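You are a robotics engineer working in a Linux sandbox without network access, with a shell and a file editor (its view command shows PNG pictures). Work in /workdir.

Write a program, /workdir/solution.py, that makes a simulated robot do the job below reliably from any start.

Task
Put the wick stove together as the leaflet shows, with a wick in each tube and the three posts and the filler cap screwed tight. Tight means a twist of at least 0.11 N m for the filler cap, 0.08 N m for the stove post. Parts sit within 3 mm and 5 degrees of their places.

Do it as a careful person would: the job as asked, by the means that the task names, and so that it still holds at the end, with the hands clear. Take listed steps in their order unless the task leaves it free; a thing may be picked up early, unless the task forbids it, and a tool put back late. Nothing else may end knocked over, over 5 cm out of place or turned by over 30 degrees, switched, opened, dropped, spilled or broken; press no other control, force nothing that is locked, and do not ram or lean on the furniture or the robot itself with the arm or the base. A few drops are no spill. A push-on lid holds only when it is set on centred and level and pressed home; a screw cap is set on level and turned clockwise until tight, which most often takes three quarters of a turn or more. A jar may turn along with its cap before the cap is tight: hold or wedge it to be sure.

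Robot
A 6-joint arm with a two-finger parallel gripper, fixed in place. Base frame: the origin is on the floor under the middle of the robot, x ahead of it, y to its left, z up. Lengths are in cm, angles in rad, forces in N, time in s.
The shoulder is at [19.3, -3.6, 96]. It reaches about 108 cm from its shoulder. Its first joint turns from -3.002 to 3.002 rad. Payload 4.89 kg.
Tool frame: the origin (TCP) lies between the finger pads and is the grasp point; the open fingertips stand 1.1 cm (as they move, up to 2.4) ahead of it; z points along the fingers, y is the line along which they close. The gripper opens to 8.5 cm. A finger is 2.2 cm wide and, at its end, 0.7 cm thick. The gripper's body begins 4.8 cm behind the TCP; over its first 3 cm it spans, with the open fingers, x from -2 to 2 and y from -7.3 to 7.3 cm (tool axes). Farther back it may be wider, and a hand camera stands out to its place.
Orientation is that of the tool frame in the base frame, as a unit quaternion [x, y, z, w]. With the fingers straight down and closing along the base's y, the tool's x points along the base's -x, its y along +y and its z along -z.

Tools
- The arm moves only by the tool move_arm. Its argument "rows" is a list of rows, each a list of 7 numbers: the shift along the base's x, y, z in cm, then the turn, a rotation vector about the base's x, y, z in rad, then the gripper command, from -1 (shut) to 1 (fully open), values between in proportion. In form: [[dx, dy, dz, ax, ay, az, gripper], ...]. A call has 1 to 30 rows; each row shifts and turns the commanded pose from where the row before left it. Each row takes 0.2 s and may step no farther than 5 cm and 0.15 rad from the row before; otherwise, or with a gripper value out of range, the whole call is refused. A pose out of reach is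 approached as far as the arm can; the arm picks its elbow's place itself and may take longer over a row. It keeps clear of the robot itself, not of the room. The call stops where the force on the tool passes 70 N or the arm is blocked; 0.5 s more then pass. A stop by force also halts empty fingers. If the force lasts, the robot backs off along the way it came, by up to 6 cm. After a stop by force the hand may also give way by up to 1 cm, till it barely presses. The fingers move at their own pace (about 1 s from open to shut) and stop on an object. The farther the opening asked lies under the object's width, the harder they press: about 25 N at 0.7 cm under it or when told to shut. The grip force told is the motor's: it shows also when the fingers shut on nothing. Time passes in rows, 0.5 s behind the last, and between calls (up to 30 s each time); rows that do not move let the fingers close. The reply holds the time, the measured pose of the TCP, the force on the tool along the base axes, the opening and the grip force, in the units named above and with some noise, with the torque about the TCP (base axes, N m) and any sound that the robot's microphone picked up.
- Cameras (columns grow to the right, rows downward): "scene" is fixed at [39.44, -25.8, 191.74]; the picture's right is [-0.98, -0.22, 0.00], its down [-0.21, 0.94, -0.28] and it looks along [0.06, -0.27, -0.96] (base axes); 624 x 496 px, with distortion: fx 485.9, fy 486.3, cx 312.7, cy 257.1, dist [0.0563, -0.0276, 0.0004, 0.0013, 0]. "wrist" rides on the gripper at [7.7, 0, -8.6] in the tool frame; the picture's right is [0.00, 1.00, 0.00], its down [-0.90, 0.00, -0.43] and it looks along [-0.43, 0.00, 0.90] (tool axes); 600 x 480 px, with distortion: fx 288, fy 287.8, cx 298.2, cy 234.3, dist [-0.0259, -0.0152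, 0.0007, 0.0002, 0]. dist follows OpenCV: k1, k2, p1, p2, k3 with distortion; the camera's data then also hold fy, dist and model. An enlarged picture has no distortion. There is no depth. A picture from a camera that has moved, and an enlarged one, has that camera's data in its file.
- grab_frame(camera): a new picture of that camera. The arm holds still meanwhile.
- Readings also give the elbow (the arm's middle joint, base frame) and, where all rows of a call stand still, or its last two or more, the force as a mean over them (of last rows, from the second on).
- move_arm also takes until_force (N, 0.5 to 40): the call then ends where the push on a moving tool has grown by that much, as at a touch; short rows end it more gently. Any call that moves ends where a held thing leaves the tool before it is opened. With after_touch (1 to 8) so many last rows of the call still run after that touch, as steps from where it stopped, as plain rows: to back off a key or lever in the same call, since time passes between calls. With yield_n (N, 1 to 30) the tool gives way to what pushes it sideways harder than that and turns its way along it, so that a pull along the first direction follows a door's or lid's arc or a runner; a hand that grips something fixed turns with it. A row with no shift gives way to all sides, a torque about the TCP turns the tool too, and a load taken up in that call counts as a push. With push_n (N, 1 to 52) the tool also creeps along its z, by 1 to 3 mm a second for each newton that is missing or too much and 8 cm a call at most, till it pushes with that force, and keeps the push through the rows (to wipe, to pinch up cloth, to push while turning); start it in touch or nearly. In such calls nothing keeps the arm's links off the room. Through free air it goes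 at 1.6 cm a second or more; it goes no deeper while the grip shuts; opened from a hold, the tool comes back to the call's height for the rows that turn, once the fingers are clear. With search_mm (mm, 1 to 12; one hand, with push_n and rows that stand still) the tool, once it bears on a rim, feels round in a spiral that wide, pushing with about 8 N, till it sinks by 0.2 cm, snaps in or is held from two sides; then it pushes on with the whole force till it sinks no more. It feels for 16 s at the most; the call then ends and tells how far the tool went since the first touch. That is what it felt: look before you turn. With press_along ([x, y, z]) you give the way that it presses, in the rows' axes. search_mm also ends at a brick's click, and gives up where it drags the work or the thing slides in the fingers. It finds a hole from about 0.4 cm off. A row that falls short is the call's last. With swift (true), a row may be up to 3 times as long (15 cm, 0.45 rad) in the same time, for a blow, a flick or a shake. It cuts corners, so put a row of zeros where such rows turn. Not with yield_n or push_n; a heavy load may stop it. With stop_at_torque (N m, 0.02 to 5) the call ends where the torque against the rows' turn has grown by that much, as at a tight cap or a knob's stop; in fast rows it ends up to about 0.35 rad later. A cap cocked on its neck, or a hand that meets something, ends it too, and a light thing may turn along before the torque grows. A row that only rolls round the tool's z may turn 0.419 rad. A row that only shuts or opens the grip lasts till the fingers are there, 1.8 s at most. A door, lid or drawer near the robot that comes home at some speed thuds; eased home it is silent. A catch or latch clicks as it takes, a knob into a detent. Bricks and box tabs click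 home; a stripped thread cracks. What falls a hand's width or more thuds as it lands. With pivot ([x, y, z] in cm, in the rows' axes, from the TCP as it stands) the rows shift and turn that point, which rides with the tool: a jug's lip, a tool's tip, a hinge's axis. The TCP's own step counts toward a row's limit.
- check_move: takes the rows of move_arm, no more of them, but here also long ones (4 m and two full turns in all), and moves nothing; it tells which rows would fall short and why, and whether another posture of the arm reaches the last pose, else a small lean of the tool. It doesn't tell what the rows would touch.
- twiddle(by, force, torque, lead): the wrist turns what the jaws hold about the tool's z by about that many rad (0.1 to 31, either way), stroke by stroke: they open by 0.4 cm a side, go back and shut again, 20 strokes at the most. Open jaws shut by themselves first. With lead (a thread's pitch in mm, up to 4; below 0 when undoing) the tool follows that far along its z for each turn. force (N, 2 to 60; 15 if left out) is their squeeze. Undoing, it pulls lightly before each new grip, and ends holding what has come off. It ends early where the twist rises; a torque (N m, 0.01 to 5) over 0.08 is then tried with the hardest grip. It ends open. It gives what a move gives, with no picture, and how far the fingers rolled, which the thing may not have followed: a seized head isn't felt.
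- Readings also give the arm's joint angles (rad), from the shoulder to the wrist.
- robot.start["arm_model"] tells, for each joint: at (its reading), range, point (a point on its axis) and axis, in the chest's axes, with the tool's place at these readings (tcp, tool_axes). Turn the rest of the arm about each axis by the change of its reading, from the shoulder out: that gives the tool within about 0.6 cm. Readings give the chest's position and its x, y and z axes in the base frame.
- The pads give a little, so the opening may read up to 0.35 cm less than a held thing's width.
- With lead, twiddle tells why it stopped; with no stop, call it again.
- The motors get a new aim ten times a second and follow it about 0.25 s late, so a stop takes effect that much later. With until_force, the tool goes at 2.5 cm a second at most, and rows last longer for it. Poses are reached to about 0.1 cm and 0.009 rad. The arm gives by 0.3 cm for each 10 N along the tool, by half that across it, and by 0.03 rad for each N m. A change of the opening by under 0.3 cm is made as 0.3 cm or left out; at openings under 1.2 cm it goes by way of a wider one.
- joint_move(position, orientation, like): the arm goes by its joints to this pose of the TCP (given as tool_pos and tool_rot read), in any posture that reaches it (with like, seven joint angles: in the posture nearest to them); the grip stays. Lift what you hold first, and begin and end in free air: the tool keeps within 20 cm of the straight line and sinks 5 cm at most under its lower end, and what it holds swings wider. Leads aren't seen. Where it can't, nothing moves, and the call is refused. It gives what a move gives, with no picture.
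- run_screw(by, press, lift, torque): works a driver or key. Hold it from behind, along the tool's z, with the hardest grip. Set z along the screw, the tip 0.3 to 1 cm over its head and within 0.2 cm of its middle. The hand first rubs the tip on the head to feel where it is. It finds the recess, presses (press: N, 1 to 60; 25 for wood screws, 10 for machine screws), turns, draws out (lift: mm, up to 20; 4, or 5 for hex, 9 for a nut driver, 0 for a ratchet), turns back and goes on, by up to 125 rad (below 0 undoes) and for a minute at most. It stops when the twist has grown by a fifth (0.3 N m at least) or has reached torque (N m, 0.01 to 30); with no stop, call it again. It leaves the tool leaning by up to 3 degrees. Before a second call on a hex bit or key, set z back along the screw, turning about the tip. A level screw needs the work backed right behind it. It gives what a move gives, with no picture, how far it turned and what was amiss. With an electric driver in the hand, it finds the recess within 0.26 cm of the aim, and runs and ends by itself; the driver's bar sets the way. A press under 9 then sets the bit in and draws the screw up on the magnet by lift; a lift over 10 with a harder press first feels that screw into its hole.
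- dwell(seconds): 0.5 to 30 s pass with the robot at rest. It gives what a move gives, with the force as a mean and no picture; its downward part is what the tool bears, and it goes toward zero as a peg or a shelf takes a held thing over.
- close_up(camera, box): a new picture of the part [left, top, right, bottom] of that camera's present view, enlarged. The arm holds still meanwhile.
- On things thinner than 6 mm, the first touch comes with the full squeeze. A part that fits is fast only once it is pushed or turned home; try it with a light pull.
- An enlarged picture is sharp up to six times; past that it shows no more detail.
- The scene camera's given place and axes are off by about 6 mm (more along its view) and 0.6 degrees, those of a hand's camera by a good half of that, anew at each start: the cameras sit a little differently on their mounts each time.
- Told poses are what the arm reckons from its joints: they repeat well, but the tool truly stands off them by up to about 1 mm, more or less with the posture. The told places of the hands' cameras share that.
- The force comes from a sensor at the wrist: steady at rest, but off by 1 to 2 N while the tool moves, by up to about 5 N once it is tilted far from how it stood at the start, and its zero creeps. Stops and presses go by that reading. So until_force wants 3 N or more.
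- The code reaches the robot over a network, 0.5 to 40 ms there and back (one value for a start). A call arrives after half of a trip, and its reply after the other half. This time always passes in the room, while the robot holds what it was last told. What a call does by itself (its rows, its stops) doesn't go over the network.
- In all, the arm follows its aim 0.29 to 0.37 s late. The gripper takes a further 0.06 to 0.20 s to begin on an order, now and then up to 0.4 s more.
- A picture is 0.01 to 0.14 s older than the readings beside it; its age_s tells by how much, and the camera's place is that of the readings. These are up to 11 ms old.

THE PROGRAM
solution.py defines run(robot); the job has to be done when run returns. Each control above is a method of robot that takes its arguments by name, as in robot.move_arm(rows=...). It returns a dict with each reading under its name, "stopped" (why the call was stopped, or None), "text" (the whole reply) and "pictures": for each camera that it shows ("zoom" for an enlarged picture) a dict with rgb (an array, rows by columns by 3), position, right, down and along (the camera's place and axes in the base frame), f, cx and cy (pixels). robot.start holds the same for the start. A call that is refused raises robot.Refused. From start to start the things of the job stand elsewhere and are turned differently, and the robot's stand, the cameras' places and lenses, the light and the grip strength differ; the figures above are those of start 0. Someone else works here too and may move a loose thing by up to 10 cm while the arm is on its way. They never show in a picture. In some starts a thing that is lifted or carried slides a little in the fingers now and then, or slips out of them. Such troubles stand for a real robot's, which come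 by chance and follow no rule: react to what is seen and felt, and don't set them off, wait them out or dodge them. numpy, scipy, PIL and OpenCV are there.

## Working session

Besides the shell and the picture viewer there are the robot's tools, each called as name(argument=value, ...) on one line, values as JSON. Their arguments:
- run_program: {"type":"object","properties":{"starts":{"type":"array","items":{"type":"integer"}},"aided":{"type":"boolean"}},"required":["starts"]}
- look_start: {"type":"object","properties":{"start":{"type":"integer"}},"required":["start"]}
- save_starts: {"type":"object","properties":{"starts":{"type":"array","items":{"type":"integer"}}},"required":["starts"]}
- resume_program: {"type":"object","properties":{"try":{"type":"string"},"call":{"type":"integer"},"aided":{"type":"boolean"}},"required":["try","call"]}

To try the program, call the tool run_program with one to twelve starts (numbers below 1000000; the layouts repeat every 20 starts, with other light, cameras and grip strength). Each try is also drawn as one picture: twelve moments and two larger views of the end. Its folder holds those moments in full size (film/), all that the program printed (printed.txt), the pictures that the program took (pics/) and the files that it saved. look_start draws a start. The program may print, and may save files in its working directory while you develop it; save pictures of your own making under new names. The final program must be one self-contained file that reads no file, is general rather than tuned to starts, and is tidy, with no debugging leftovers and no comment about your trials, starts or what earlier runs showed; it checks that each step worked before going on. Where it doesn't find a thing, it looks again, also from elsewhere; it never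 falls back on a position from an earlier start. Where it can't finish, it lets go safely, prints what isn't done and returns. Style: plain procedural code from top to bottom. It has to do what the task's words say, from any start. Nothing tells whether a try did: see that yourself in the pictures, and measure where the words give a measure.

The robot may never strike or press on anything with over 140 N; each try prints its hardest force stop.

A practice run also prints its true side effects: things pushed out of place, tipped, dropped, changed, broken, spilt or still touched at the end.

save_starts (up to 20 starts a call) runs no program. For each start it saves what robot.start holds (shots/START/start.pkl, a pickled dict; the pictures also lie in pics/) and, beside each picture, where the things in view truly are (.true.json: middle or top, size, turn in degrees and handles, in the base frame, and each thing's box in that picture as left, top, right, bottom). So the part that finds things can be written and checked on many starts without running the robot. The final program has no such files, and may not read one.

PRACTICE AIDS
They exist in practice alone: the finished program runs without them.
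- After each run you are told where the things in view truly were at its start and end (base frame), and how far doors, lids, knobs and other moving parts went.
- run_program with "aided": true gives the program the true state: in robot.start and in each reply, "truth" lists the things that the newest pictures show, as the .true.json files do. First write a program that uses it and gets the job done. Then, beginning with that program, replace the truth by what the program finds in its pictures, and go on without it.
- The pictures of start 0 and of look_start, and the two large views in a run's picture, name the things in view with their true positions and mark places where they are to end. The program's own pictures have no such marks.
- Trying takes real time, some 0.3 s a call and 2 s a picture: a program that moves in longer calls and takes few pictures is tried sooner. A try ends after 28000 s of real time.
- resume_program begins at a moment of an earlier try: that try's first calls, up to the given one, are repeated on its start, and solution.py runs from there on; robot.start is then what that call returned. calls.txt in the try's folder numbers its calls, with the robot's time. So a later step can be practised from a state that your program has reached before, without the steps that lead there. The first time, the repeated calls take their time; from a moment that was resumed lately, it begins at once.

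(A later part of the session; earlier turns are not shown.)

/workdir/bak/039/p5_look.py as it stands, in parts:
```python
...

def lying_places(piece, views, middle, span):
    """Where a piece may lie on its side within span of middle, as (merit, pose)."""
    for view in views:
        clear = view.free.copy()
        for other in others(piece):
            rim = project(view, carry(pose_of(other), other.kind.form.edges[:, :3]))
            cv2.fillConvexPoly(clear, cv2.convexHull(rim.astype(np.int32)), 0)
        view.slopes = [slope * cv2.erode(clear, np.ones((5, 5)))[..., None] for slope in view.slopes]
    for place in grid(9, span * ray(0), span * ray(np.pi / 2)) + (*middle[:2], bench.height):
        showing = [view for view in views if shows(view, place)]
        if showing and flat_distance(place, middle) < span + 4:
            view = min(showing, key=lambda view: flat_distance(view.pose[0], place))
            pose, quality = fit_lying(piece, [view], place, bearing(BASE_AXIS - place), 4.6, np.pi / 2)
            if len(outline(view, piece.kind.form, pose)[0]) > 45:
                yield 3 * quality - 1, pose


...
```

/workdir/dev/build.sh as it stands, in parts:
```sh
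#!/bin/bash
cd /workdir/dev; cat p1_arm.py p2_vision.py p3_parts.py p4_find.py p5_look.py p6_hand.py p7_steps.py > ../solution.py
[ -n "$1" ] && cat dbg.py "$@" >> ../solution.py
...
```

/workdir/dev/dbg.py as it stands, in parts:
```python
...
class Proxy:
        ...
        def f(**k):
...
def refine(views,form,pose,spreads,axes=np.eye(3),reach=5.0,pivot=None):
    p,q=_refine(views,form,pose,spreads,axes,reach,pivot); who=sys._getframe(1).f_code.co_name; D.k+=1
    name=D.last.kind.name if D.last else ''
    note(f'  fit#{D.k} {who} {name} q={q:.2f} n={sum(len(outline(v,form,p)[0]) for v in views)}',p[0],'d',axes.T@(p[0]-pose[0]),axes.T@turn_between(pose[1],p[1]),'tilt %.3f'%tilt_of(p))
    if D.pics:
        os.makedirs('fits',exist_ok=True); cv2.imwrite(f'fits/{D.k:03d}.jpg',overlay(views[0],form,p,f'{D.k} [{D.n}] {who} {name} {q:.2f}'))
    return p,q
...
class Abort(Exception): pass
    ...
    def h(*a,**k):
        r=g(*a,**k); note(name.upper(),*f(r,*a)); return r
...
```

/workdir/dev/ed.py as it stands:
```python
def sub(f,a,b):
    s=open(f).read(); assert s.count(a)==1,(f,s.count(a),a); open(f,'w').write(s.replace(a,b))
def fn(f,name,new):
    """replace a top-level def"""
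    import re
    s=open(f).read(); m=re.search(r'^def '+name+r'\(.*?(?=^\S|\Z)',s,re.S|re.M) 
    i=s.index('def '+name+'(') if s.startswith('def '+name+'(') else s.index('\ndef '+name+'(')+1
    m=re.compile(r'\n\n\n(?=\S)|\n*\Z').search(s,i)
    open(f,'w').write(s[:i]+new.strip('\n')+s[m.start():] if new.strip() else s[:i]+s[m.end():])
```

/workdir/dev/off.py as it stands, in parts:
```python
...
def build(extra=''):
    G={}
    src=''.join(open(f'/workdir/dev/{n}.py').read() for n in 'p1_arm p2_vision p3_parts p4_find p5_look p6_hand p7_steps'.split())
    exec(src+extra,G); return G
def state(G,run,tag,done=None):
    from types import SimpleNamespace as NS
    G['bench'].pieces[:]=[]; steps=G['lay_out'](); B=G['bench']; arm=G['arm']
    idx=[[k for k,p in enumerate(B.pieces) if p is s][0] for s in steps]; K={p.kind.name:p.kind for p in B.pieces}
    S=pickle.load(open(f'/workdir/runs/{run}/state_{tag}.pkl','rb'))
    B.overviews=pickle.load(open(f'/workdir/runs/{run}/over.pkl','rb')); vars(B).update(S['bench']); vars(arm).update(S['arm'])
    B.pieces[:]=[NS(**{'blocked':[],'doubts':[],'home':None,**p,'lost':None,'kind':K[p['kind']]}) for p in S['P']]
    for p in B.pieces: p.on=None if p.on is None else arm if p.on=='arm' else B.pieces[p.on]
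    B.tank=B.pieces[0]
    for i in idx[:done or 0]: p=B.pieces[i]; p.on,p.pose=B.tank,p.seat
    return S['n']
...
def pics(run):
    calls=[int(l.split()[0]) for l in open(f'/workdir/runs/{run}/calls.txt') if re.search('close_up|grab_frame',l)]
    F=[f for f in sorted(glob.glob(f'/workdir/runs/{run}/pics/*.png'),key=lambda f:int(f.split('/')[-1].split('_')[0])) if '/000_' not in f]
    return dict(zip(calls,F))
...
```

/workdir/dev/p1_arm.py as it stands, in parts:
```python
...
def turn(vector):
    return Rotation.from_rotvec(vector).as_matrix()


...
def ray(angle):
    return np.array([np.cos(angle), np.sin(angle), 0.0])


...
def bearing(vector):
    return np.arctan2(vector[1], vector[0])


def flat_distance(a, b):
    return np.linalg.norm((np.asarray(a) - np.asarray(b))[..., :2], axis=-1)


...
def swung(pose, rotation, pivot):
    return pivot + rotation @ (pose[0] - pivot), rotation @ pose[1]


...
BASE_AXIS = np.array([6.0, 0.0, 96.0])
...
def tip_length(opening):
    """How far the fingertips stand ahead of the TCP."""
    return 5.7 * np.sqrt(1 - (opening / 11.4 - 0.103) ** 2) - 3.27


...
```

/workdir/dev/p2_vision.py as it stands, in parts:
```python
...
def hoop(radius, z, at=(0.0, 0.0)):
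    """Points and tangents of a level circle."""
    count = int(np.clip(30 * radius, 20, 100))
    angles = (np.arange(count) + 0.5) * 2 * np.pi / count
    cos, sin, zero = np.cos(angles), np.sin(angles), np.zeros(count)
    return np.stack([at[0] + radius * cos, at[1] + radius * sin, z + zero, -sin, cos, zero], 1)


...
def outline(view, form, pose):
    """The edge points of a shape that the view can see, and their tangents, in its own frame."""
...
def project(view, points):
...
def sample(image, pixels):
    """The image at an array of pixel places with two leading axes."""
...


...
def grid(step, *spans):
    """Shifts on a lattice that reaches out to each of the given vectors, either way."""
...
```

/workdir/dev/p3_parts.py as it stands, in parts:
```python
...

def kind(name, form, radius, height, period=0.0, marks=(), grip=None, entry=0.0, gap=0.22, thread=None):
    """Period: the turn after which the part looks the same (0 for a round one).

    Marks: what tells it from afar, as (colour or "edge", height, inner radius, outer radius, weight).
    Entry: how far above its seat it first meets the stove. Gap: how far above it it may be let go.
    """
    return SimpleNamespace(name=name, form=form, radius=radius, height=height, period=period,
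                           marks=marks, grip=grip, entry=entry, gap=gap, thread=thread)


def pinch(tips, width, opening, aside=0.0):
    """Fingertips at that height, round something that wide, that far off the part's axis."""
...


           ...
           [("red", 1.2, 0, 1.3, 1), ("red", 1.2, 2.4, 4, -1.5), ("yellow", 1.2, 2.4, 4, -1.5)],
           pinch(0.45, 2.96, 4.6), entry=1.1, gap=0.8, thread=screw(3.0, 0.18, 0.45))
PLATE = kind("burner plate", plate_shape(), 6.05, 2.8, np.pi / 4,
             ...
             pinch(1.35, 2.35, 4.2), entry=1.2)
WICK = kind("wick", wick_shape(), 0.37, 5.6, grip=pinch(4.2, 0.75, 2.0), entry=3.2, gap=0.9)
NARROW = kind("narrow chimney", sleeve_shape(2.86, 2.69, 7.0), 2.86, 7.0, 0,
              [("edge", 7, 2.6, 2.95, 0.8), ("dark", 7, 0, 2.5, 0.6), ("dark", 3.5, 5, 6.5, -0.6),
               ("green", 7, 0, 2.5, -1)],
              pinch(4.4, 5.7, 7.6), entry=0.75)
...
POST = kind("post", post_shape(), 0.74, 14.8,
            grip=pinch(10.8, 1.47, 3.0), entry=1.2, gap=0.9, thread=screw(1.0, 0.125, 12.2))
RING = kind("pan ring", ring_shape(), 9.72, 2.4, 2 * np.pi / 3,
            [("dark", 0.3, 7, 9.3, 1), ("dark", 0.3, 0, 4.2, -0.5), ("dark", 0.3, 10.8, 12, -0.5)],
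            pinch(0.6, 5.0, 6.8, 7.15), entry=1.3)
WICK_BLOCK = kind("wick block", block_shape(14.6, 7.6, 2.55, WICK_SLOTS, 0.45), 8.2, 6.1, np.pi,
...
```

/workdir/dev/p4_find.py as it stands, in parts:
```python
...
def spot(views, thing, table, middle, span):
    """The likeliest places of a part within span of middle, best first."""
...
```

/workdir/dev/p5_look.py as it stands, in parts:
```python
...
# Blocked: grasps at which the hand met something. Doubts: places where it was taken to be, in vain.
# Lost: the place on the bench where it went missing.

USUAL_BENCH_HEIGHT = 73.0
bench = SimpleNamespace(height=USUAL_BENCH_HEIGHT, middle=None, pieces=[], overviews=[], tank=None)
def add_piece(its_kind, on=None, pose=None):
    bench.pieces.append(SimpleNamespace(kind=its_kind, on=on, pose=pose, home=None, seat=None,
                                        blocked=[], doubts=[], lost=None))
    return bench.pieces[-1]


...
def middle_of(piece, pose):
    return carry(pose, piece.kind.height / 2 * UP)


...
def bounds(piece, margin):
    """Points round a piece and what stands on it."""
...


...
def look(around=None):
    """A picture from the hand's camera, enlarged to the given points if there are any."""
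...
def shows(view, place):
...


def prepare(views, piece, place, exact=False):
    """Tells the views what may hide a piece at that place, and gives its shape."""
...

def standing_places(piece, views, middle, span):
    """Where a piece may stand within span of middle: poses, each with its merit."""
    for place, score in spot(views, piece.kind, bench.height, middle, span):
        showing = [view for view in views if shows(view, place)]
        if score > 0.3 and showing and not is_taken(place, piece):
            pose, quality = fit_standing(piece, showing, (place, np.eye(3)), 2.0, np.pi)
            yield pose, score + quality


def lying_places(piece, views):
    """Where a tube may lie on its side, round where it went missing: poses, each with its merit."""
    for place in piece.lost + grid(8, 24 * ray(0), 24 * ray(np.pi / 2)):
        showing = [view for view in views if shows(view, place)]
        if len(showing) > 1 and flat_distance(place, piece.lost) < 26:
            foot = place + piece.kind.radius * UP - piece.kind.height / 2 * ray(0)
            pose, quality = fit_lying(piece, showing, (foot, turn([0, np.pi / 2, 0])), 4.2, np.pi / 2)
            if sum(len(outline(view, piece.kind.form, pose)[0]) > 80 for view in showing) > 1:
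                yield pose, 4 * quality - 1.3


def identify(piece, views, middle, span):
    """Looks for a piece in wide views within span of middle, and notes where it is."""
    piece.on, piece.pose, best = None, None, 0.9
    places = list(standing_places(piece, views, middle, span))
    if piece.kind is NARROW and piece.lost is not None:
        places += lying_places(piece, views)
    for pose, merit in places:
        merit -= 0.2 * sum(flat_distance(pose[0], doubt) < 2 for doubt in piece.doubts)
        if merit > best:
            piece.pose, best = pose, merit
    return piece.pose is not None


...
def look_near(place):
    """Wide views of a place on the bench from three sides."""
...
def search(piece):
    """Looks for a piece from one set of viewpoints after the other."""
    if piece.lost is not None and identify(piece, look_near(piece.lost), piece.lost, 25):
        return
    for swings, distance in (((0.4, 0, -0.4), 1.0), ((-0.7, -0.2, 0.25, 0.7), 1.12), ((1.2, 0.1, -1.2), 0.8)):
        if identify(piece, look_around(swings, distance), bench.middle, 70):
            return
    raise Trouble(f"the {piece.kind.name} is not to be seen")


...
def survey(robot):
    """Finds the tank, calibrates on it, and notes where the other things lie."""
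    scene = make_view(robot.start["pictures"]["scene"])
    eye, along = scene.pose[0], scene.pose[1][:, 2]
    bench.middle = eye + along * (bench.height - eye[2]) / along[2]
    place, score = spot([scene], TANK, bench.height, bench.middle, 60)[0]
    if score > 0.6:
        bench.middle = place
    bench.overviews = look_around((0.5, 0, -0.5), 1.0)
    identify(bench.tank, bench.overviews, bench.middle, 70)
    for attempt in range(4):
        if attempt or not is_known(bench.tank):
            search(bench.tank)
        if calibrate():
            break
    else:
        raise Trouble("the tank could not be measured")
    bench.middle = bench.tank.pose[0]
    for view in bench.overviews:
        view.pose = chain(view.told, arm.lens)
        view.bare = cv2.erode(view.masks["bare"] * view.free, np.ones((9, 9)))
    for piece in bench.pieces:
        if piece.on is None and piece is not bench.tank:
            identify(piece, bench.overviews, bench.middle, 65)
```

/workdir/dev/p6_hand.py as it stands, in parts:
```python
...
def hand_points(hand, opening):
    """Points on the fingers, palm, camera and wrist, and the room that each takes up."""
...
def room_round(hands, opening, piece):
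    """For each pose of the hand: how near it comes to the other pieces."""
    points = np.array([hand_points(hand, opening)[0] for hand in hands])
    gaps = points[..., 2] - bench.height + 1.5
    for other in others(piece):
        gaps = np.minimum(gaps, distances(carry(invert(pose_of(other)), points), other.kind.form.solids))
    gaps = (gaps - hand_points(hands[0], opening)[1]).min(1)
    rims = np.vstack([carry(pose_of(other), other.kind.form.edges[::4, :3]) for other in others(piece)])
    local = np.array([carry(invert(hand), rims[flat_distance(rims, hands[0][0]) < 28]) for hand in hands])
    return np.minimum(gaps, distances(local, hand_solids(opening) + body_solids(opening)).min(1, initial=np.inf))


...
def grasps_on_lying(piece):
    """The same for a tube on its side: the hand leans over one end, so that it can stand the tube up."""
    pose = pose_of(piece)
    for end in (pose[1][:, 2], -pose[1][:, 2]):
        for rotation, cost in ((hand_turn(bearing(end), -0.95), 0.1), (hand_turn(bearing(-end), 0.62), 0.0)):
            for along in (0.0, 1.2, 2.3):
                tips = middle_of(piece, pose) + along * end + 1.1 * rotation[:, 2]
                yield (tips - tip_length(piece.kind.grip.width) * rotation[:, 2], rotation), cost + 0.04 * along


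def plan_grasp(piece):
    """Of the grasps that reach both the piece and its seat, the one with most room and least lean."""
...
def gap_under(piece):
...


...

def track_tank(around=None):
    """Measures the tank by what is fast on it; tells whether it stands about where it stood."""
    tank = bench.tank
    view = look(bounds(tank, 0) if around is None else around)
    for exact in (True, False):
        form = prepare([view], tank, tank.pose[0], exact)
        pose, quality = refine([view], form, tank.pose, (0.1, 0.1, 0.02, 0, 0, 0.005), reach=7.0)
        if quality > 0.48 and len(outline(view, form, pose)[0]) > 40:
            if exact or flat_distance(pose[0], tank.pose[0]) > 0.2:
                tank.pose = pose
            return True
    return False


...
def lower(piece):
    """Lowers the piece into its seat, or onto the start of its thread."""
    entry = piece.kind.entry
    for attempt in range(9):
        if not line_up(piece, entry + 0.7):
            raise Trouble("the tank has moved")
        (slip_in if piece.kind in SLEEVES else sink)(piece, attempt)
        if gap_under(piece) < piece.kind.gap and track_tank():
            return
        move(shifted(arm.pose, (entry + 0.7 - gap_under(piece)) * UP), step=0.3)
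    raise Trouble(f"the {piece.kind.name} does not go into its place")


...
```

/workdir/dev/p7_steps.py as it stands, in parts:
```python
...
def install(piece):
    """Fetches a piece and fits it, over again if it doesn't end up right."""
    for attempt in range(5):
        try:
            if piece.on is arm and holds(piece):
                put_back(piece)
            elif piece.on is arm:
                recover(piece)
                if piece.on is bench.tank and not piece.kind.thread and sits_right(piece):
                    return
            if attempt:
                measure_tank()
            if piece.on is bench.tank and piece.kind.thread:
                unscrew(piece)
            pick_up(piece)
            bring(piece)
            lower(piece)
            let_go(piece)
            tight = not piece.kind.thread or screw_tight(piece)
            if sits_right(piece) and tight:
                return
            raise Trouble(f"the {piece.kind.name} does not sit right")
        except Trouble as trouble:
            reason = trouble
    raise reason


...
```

```bash
cd /workdir/dev; grep -h "SINK" ../runs/0{40,42,53,55}_*/log.txt | awk '{k=$3; for(i=1;i<=NF;i++) if($i=="gap") g=$(i+1); print k,g}' | sort -k1,1 -k2,2g | awk '{a[$1]=a[$1]" "$2; n[$1]++} END{for(k in a){m=split(a[k],x," "); print k,n[k],x[1],x[2],x[3],"...",x[int(m/2)],"...",x[m-2],x[m-1],x[m]}}'
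python3 - <<'E'
from ed import *
fn('p6_hand.py','track_tank','''def track_tank(around=None):
    """Measures the tank by what is fast on it, or else by the rest; tells whether it stands as it stood."""
    tank = bench.tank
    view = look(bounds(tank, 0) if around is None else around)
    for exact, least in ((True, 0.48), (False, 0.4)):
        form = prepare([view], tank, tank.pose[0], exact)
        pose, quality = refine([view], form, tank.pose, (0.1, 0.1, 0.02, 0, 0, 0.005), reach=7.0)
        if len(outline(view, form, pose)[0]) > 40:
            if quality > least and (exact or flat_distance(pose[0], tank.pose[0]) > 0.2):
                tank.pose = pose
            return quality > least
    return False
''')
sub('p6_hand.py','''        if gap_under(piece) < piece.kind.gap and track_tank():
''','''        if piece.kind.gap[0] < gap_under(piece) < piece.kind.gap[1] and track_tank():
''')
sub('p3_parts.py','entry=0.0, gap=0.22, thread=None','entry=0.0, gap=(-1, 0.22), thread=None')
sub('p3_parts.py','Gap: how far above it it may be let go.','Gap: the heights above it at which it is let go.')
sub('p3_parts.py','gap=0.8, thread','gap=(0.25, 0.8), thread')
sub('p3_parts.py','entry=3.2, gap=0.9','entry=3.2, gap=(-1, 0.9)')
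sub('p3_parts.py','entry=1.2, gap=0.9','entry=1.2, gap=(0.1, 0.9)')
sub('p3_parts.py','pinch(0.6, 5.0, 6.8, 7.15)','pinch(0.35, 5.0, 6.8, 7.15)')
sub('p5_look.py','''# Lost: the place on the bench where it went missing.
''','''# Lost: the place on the bench where it went missing. Facing: its likely turn, and by how much that may be off.
''')
sub('p5_look.py','blocked=[], doubts=[], lost=None))','blocked=[], doubts=[], lost=None, facing=(np.eye(3), np.pi)))')
sub('p5_look.py','''    bench.middle = bench.tank.pose[0]
    for view''','''    bench.middle, bench.tank.facing = bench.tank.pose[0], (bench.tank.pose[1], 1.0)
    for view''')
sub('p5_look.py','''def standing_places(piece, views, middle, span):
    """Where a piece may stand within span of middle: poses, each with its merit."""
    for place, score in spot(views, piece.kind, bench.height, middle, span):
''','''def standing_places(piece, views, spots):
    """How a piece may stand at those spots: poses, each with its merit."""
    for place, score in spots:
''')
sub('p5_look.py','(place, np.eye(3)), 2.0, np.pi)','(place, piece.facing[0]), 2.0, piece.facing[1])')
sub('p5_look.py','''def lying_places(piece, views):
    """Where a tube may lie on its side, round where it went missing: poses, each with its merit."""
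    for place in piece.lost + grid(8, 24 * ray(0), 24 * ray(np.pi / 2)):
        showing = [view for view in views if shows(view, place)]
        if len(showing) > 1 and flat_distance(place, piece.lost) < 26:
''','''def lying_places(piece, views, spots):
    """The same for a tube on its side, at those spots and all round where it went missing."""
    near = [piece.lost + shift for shift in grid(8, 24 * ray(0), 24 * ray(np.pi / 2)) if np.linalg.norm(shift) < 26]
    for place in near + [place for place, _ in spots]:
        showing = [view for view in views if shows(view, place)]
        if len(showing) > 1:
''')
sub('p5_look.py','''    places = list(standing_places(piece, views, middle, span))
    if piece.kind is NARROW and piece.lost is not None:
        places += lying_places(piece, views)
''','''    spots = spot(views, piece.kind, bench.height, middle, span)
    places = list(standing_places(piece, views, spots))
    if piece.kind is NARROW and piece.lost is not None:
        places += lying_places(piece, views, spots)
''')
sub('p7_steps.py','for attempt in range(5):','for attempt in range(12):')
E
sed -i "s/{'blocked':\[\],'doubts':\[\],/{'blocked':[],'facing':(np.eye(3),np.pi),'doubts':[],/" dbg.py off.py; sed -i '1a import numpy as np' off.py
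cat > t22.py <<'E'
from off import *
G=build(); globals().update({k:v for k,v in G.items() if k not in('view','state')})
state(G,'058_start69','survey',10); n=bench.pieces[7]; R='/workdir/runs/056_start69/pics/'; n.on,n.pose=None,None
n.lost=np.array([76,-28,bench.height]); W=[f for c,f in pics('056_start69').items() if 'wrist' in f and c>360]
import time
for grp in (W[3:6],W[0:3],W[7:10],W[10:13]):
    V=[view(G,f) for f in grp]; t=time.time(); S=spot(V,NARROW,bench.height,bench.middle,70)
    print([f[-13:-10] for f in grp],[(p[:2].round(0).tolist(),round(s,2)) for p,s in S])
    print('  stand',[(p[0][:2].round(0).tolist(),round(m,2)) for p,m in standing_places(n,V,S)])
    L=sorted(lying_places(n,V,S),key=lambda x:-x[1]); print('  lying',[(middle_of(n,p).round(1).tolist(),round(np.degrees(bearing(p[1][:,2]))),round(m,2)) for p,m in L[:4]],round(time.time()-t))
E
python3 t22.py
```

```text
wick 405 -0.11 -0.11 -0.10 ... 0.00 ... 3.52 3.53 3.54
pan 43 0.04 0.05 0.06 ... 0.09 ... 0.12 0.12 0.14
narrow 44 -0.07 -0.05 -0.04 ... -0.01 ... 0.02 0.02 0.03
flame 44 -0.08 -0.07 -0.06 ... -0.01 ... 0.03 0.04 0.04
filler 49 0.57 0.57 0.58 ... 0.62 ... 0.67 1.07 1.09
burner 47 -0.06 -0.06 -0.05 ... -0.02 ... 0.01 0.01 0.03
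post 146 0.20 0.23 0.24 ... 0.31 ... 1.19 1.19 1.22
['407', '409', '411'] [([86.0, -71.0], np.float64(0.8)), ([54.0, -119.0], np.float64(0.59)), ([45.0, -77.0], np.float64(0.55)), ([93.0, -63.0], np.float64(0.53))]
  stand [([86.0, -71.0], np.float64(1.2)), ([53.0, -120.0], np.float64(1.0)), ([47.0, -75.0], np.float64(0.86)), ([93.0, -63.0], np.float64(0.9))]
  lying [([66.0, -39.2, 75.7], -53, 1.4), ([73.0, -34.1, 75.7], -54, 0.99), ([56.1, -34.9, 75.8], -50, 0.88), ([65.5, -39.6, 75.7], -52, 0.71)] 16
['400', '402', '404'] [([68.0, -70.0], np.float64(0.81)), ([60.0, -58.0], np.float64(0.7)), ([78.0, -78.0], np.float64(0.65)), ([128.0, -49.0], np.float64(0.64))]
  stand [([68.0, -70.0], np.float64(1.17)), ([80.0, -77.0], np.float64(0.98)), ([128.0, -49.0], np.float64(1.0))]
  lying [([65.4, -57.2, 75.7], 5, 1.07), ([75.5, -7.3, 75.7], -42, 0.65), ([73.3, -13.5, 75.7], -47, 0.45), ([83.0, -4.0, 75.8], -45, 0.42)] 23
['421', '423', '425'] [([68.0, -70.0], np.float64(0.91)), ([60.0, -57.0], np.float64(0.72)), ([127.0, -49.0], np.float64(0.68)), ([78.0, -78.0], np.float64(0.67))]
  stand [([68.0, -70.0], np.float64(1.27)), ([128.0, -49.0], np.float64(1.0)), ([80.0, -77.0], np.float64(0.97))]
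  lying [([65.5, -57.5, 75.8], 6, 1.17), ([75.5, -7.2, 75.8], -42, 0.51), ([73.7, -34.7, 75.7], -53, 0.4), ([48.8, -19.7, 75.7], 55, 0.4)] 24
['427', '430', '432'] [([86.0, -71.0], np.float64(0.84)), ([54.0, -119.0], np.float64(0.58)), ([45.0, -77.0], np.float64(0.55)), ([64.0, -80.0], np.float64(0.55))]
  stand [([87.0, -71.0], np.float64(1.27)), ([54.0, -119.0], np.float64(1.04)), ([47.0, -75.0], np.float64(0.84)), ([64.0, -81.0], np.float64(0.87))]
  lying [([64.1, -81.4, 75.8], -23, 2.33), ([66.1, -39.2, 75.7], -53, 1.56), ([66.1, -16.7, 75.8], -45, 1.23), ([72.6, -34.4, 75.7], -55, 0.98)] 17
```

```bash
cd /workdir/dev; python3 - <<'E'
from ed import *
sub('p5_look.py','''def standing_places(piece, views, spots):
    """How a piece may stand at those spots: poses, each with its merit."""
    for place, score in spots:
''','''def bareness(points):
    """How bare the bench looked at the start, at an array of points with two leading axes."""
    return np.max([sample(view.bare, project(view, points)) for view in bench.overviews], axis=0)


def standing_places(piece, views, middle, span):
    """Where a piece may stand within span of middle: poses, each with its merit."""
    for place, score in spot(views, piece.kind, bench.height, middle, span):
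''')
sub('p5_look.py','''def lying_places(piece, views, spots):
    """The same for a tube on its side, at those spots and all round where it went missing."""
    near = [piece.lost + shift for shift in grid(8, 24 * ray(0), 24 * ray(np.pi / 2)) if np.linalg.norm(shift) < 26]
    for place in near + [place for place, _ in spots]:
        showing = [view for view in views if shows(view, place)]
        if len(showing) > 1:
''','''def lying_places(piece, views, middle, span):
    """The same for a tube on its side: round where it went missing, and on free bench within reach."""
    for place in middle + grid(8, span * ray(0), span * ray(np.pi / 2)):
        showing = [view for view in views if shows(view, place)]
        free = 40 < flat_distance(place, BASE_AXIS) < 110 and bareness(place + hoop(3, 0)[None, :, :3]).mean() > 0.3
        if len(showing) > 1 and (free or flat_distance(place, piece.lost) < 26):
''')
sub('p5_look.py','''    spots = spot(views, piece.kind, bench.height, middle, span)
    places = list(standing_places(piece, views, spots))
    if piece.kind is NARROW and piece.lost is not None:
        places += lying_places(piece, views, spots)
''','''    places = list(standing_places(piece, views, middle, span))
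    if piece.kind is NARROW and piece.lost is not None:
        places += lying_places(piece, views, middle, span)
''')
sub('p5_look.py','look_near(piece.lost), piece.lost, 25)','look_near(piece.lost), piece.lost, 24)')
sub('p6_hand.py','''    points = np.array([hand_points(hand, opening)[0] for hand in hands])
    bare = np.max([sample(view.bare, project(view, points)) for view in bench.overviews], axis=0)
''','''    bare = bareness(np.array([hand_points(hand, opening)[0] for hand in hands]))
''')
sub('p6_hand.py','''            for along in (0.0, 1.2, 2.3):
                tips = middle_of(piece, pose) + along * end + 1.1 * rotation[:, 2]
                yield (tips - tip_length(piece.kind.grip.width) * rotation[:, 2], rotation), cost + 0.04 * along
''','''            for along in (0.0, 1.2, 2.3):
                point = middle_of(piece, pose) + along * end
                hand = (point + (1.1 - tip_length(piece.kind.grip.width)) * rotation[:, 2], rotation)
                for roll in (0.0, -0.25, 0.25):
                    yield swung(hand, turn(roll * end), point), cost + 0.04 * along + 2 * abs(roll)
''')
E
cat > t22.py <<'E'
from off import *
G=build(); globals().update({k:v for k,v in G.items() if k not in('view','state')})
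state(G,'058_start69','survey',10); n=bench.pieces[7]; n.on,n.pose=None,None
n.lost=np.array([76,-28,bench.height]); W=[f for c,f in pics('056_start69').items() if 'wrist' in f and c>360]
import time
for grp in (W[3:6],W[0:3],W[7:10],W[10:13]):
    V=[view(G,f) for f in grp]; t=time.time(); a=(bench.middle,70) if grp[0][-13:-10] in('407','427') else (n.lost,24)
    print([f[-13:-10] for f in grp],'  stand',[(p[0][:2].round(0).tolist(),round(m,2)) for p,m in standing_places(n,V,*a)])
    L=sorted(lying_places(n,V,*a),key=lambda x:-x[1]); print('  lying',len(L),[(middle_of(n,p).round(1).tolist(),round(np.degrees(bearing(p[1][:,2]))),round(m,2)) for p,m in L[:5]],round(time.time()-t))
    if L[0][1]>2:
        n.pose=L[0][0]
        try: h=plan_grasp(n); print(h[0],h[1][:,2])
        except Trouble as e: print(e)
        n.pose=None
E
python3 t22.py
```

```text
['407', '409', '411']   stand [([86.0, -71.0], np.float64(1.2)), ([53.0, -120.0], np.float64(1.0)), ([47.0, -75.0], np.float64(0.86)), ([93.0, -63.0], np.float64(0.9))]
  lying 80 [([64.0, -81.5, 75.7], -22, 2.32), ([64.0, -81.5, 75.7], -22, 2.31), ([66.0, -39.2, 75.7], -53, 1.56), ([66.0, -39.2, 75.7], -53, 1.47), ([39.0, -66.2, 75.7], -46, 1.36)] 46
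[ 63.54491295 -81.28368634  76.40102475] [ 0.53931161 -0.21620556 -0.81387846]
['400', '402', '404']   stand []
  lying 41 [([65.4, -57.2, 75.7], 5, 1.07), ([75.5, -7.3, 75.7], -42, 0.65), ([103.4, -47.3, 75.7], 60, 0.6), ([73.3, -13.5, 75.7], -47, 0.45), ([83.0, -4.0, 75.8], -45, 0.42)] 24
['421', '423', '425']   stand []
  lying 40 [([65.5, -57.5, 75.8], 6, 1.17), ([103.4, -47.2, 75.8], 61, 0.7), ([75.5, -7.2, 75.8], -42, 0.51), ([73.7, -34.7, 75.7], -53, 0.4), ([48.8, -19.7, 75.7], 55, 0.4)] 25
['427', '430', '432']   stand [([87.0, -71.0], np.float64(1.27)), ([54.0, -119.0], np.float64(1.04)), ([47.0, -75.0], np.float64(0.84)), ([64.0, -81.0], np.float64(0.87))]
  lying 81 [([64.1, -81.4, 75.8], -23, 2.33), ([64.1, -81.4, 75.8], -23, 2.32), ([66.1, -39.2, 75.7], -53, 1.6), ([66.1, -39.2, 75.7], -53, 1.57), ([40.7, -91.7, 75.8], 32, 1.42)] 48
[ 63.60250618 -81.21630055  76.4682572 ] [ 0.53672817 -0.22254152 -0.81387846]
```

```bash
cd /workdir; ls dev bak; wc -l dev/p*.py; cat dev/build.sh
```

```text
bak:
025
031
036
039
040
042
048
053
055

dev:
build.sh
cal14.pkl
cal2.pkl
cal7.pkl
dbg.py
devlib.py
e0.py
e1.py
e10.py
e11.py
e12.py
e13.py
e14.py
e15.py
e2.py
e3.py
e4.py
e5.py
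e50.py
e51.py
e52.py
e53.py
e6.py
e60.py
e61.py
e62.py
e63.py
e64.py
e7.py
e8.py
e9.py
ec.py
ed.py
geo.py
ids.py
leaf.py
lg.sh
mont.py
mt.py
off.py
p1_arm.py
p2_vision.py
p3_parts.py
p4_find.py
p5_look.py
p6_hand.py
p7_steps.py
pic.py
posts.py
probe1.py
probe2.py
probe3.py
qs.py
seats.py
slides.py
sm.py
t1.py
t10.py
t11.py
t2.py
t20.py
t21.py
t22.py
t3.py
t4.py
t5.py
t6.py
t7.py
t8.py
t9.py
tankpose2.pkl
  190 dev/p1_arm.py
  269 dev/p2_vision.py
  140 dev/p3_parts.py
   66 dev/p4_find.py
  314 dev/p5_look.py
  477 dev/p6_hand.py
   80 dev/p7_steps.py
    5 dev/pic.py
   22 dev/posts.py
   41 dev/probe1.py
   15 dev/probe2.py
   10 dev/probe3.py
 1629 total
#!/bin/bash
cd /workdir/dev; cat p1_arm.py p2_vision.py p3_parts.py p4_find.py p5_look.py p6_hand.py p7_steps.py > ../solution.py
[ -n "$1" ] && cat dbg.py "$@" >> ../solution.py
python3 -m pyflakes ../solution.py 2>/dev/null | head; python3 -m py_compile ../solution.py && wc -l ../solution.py
```

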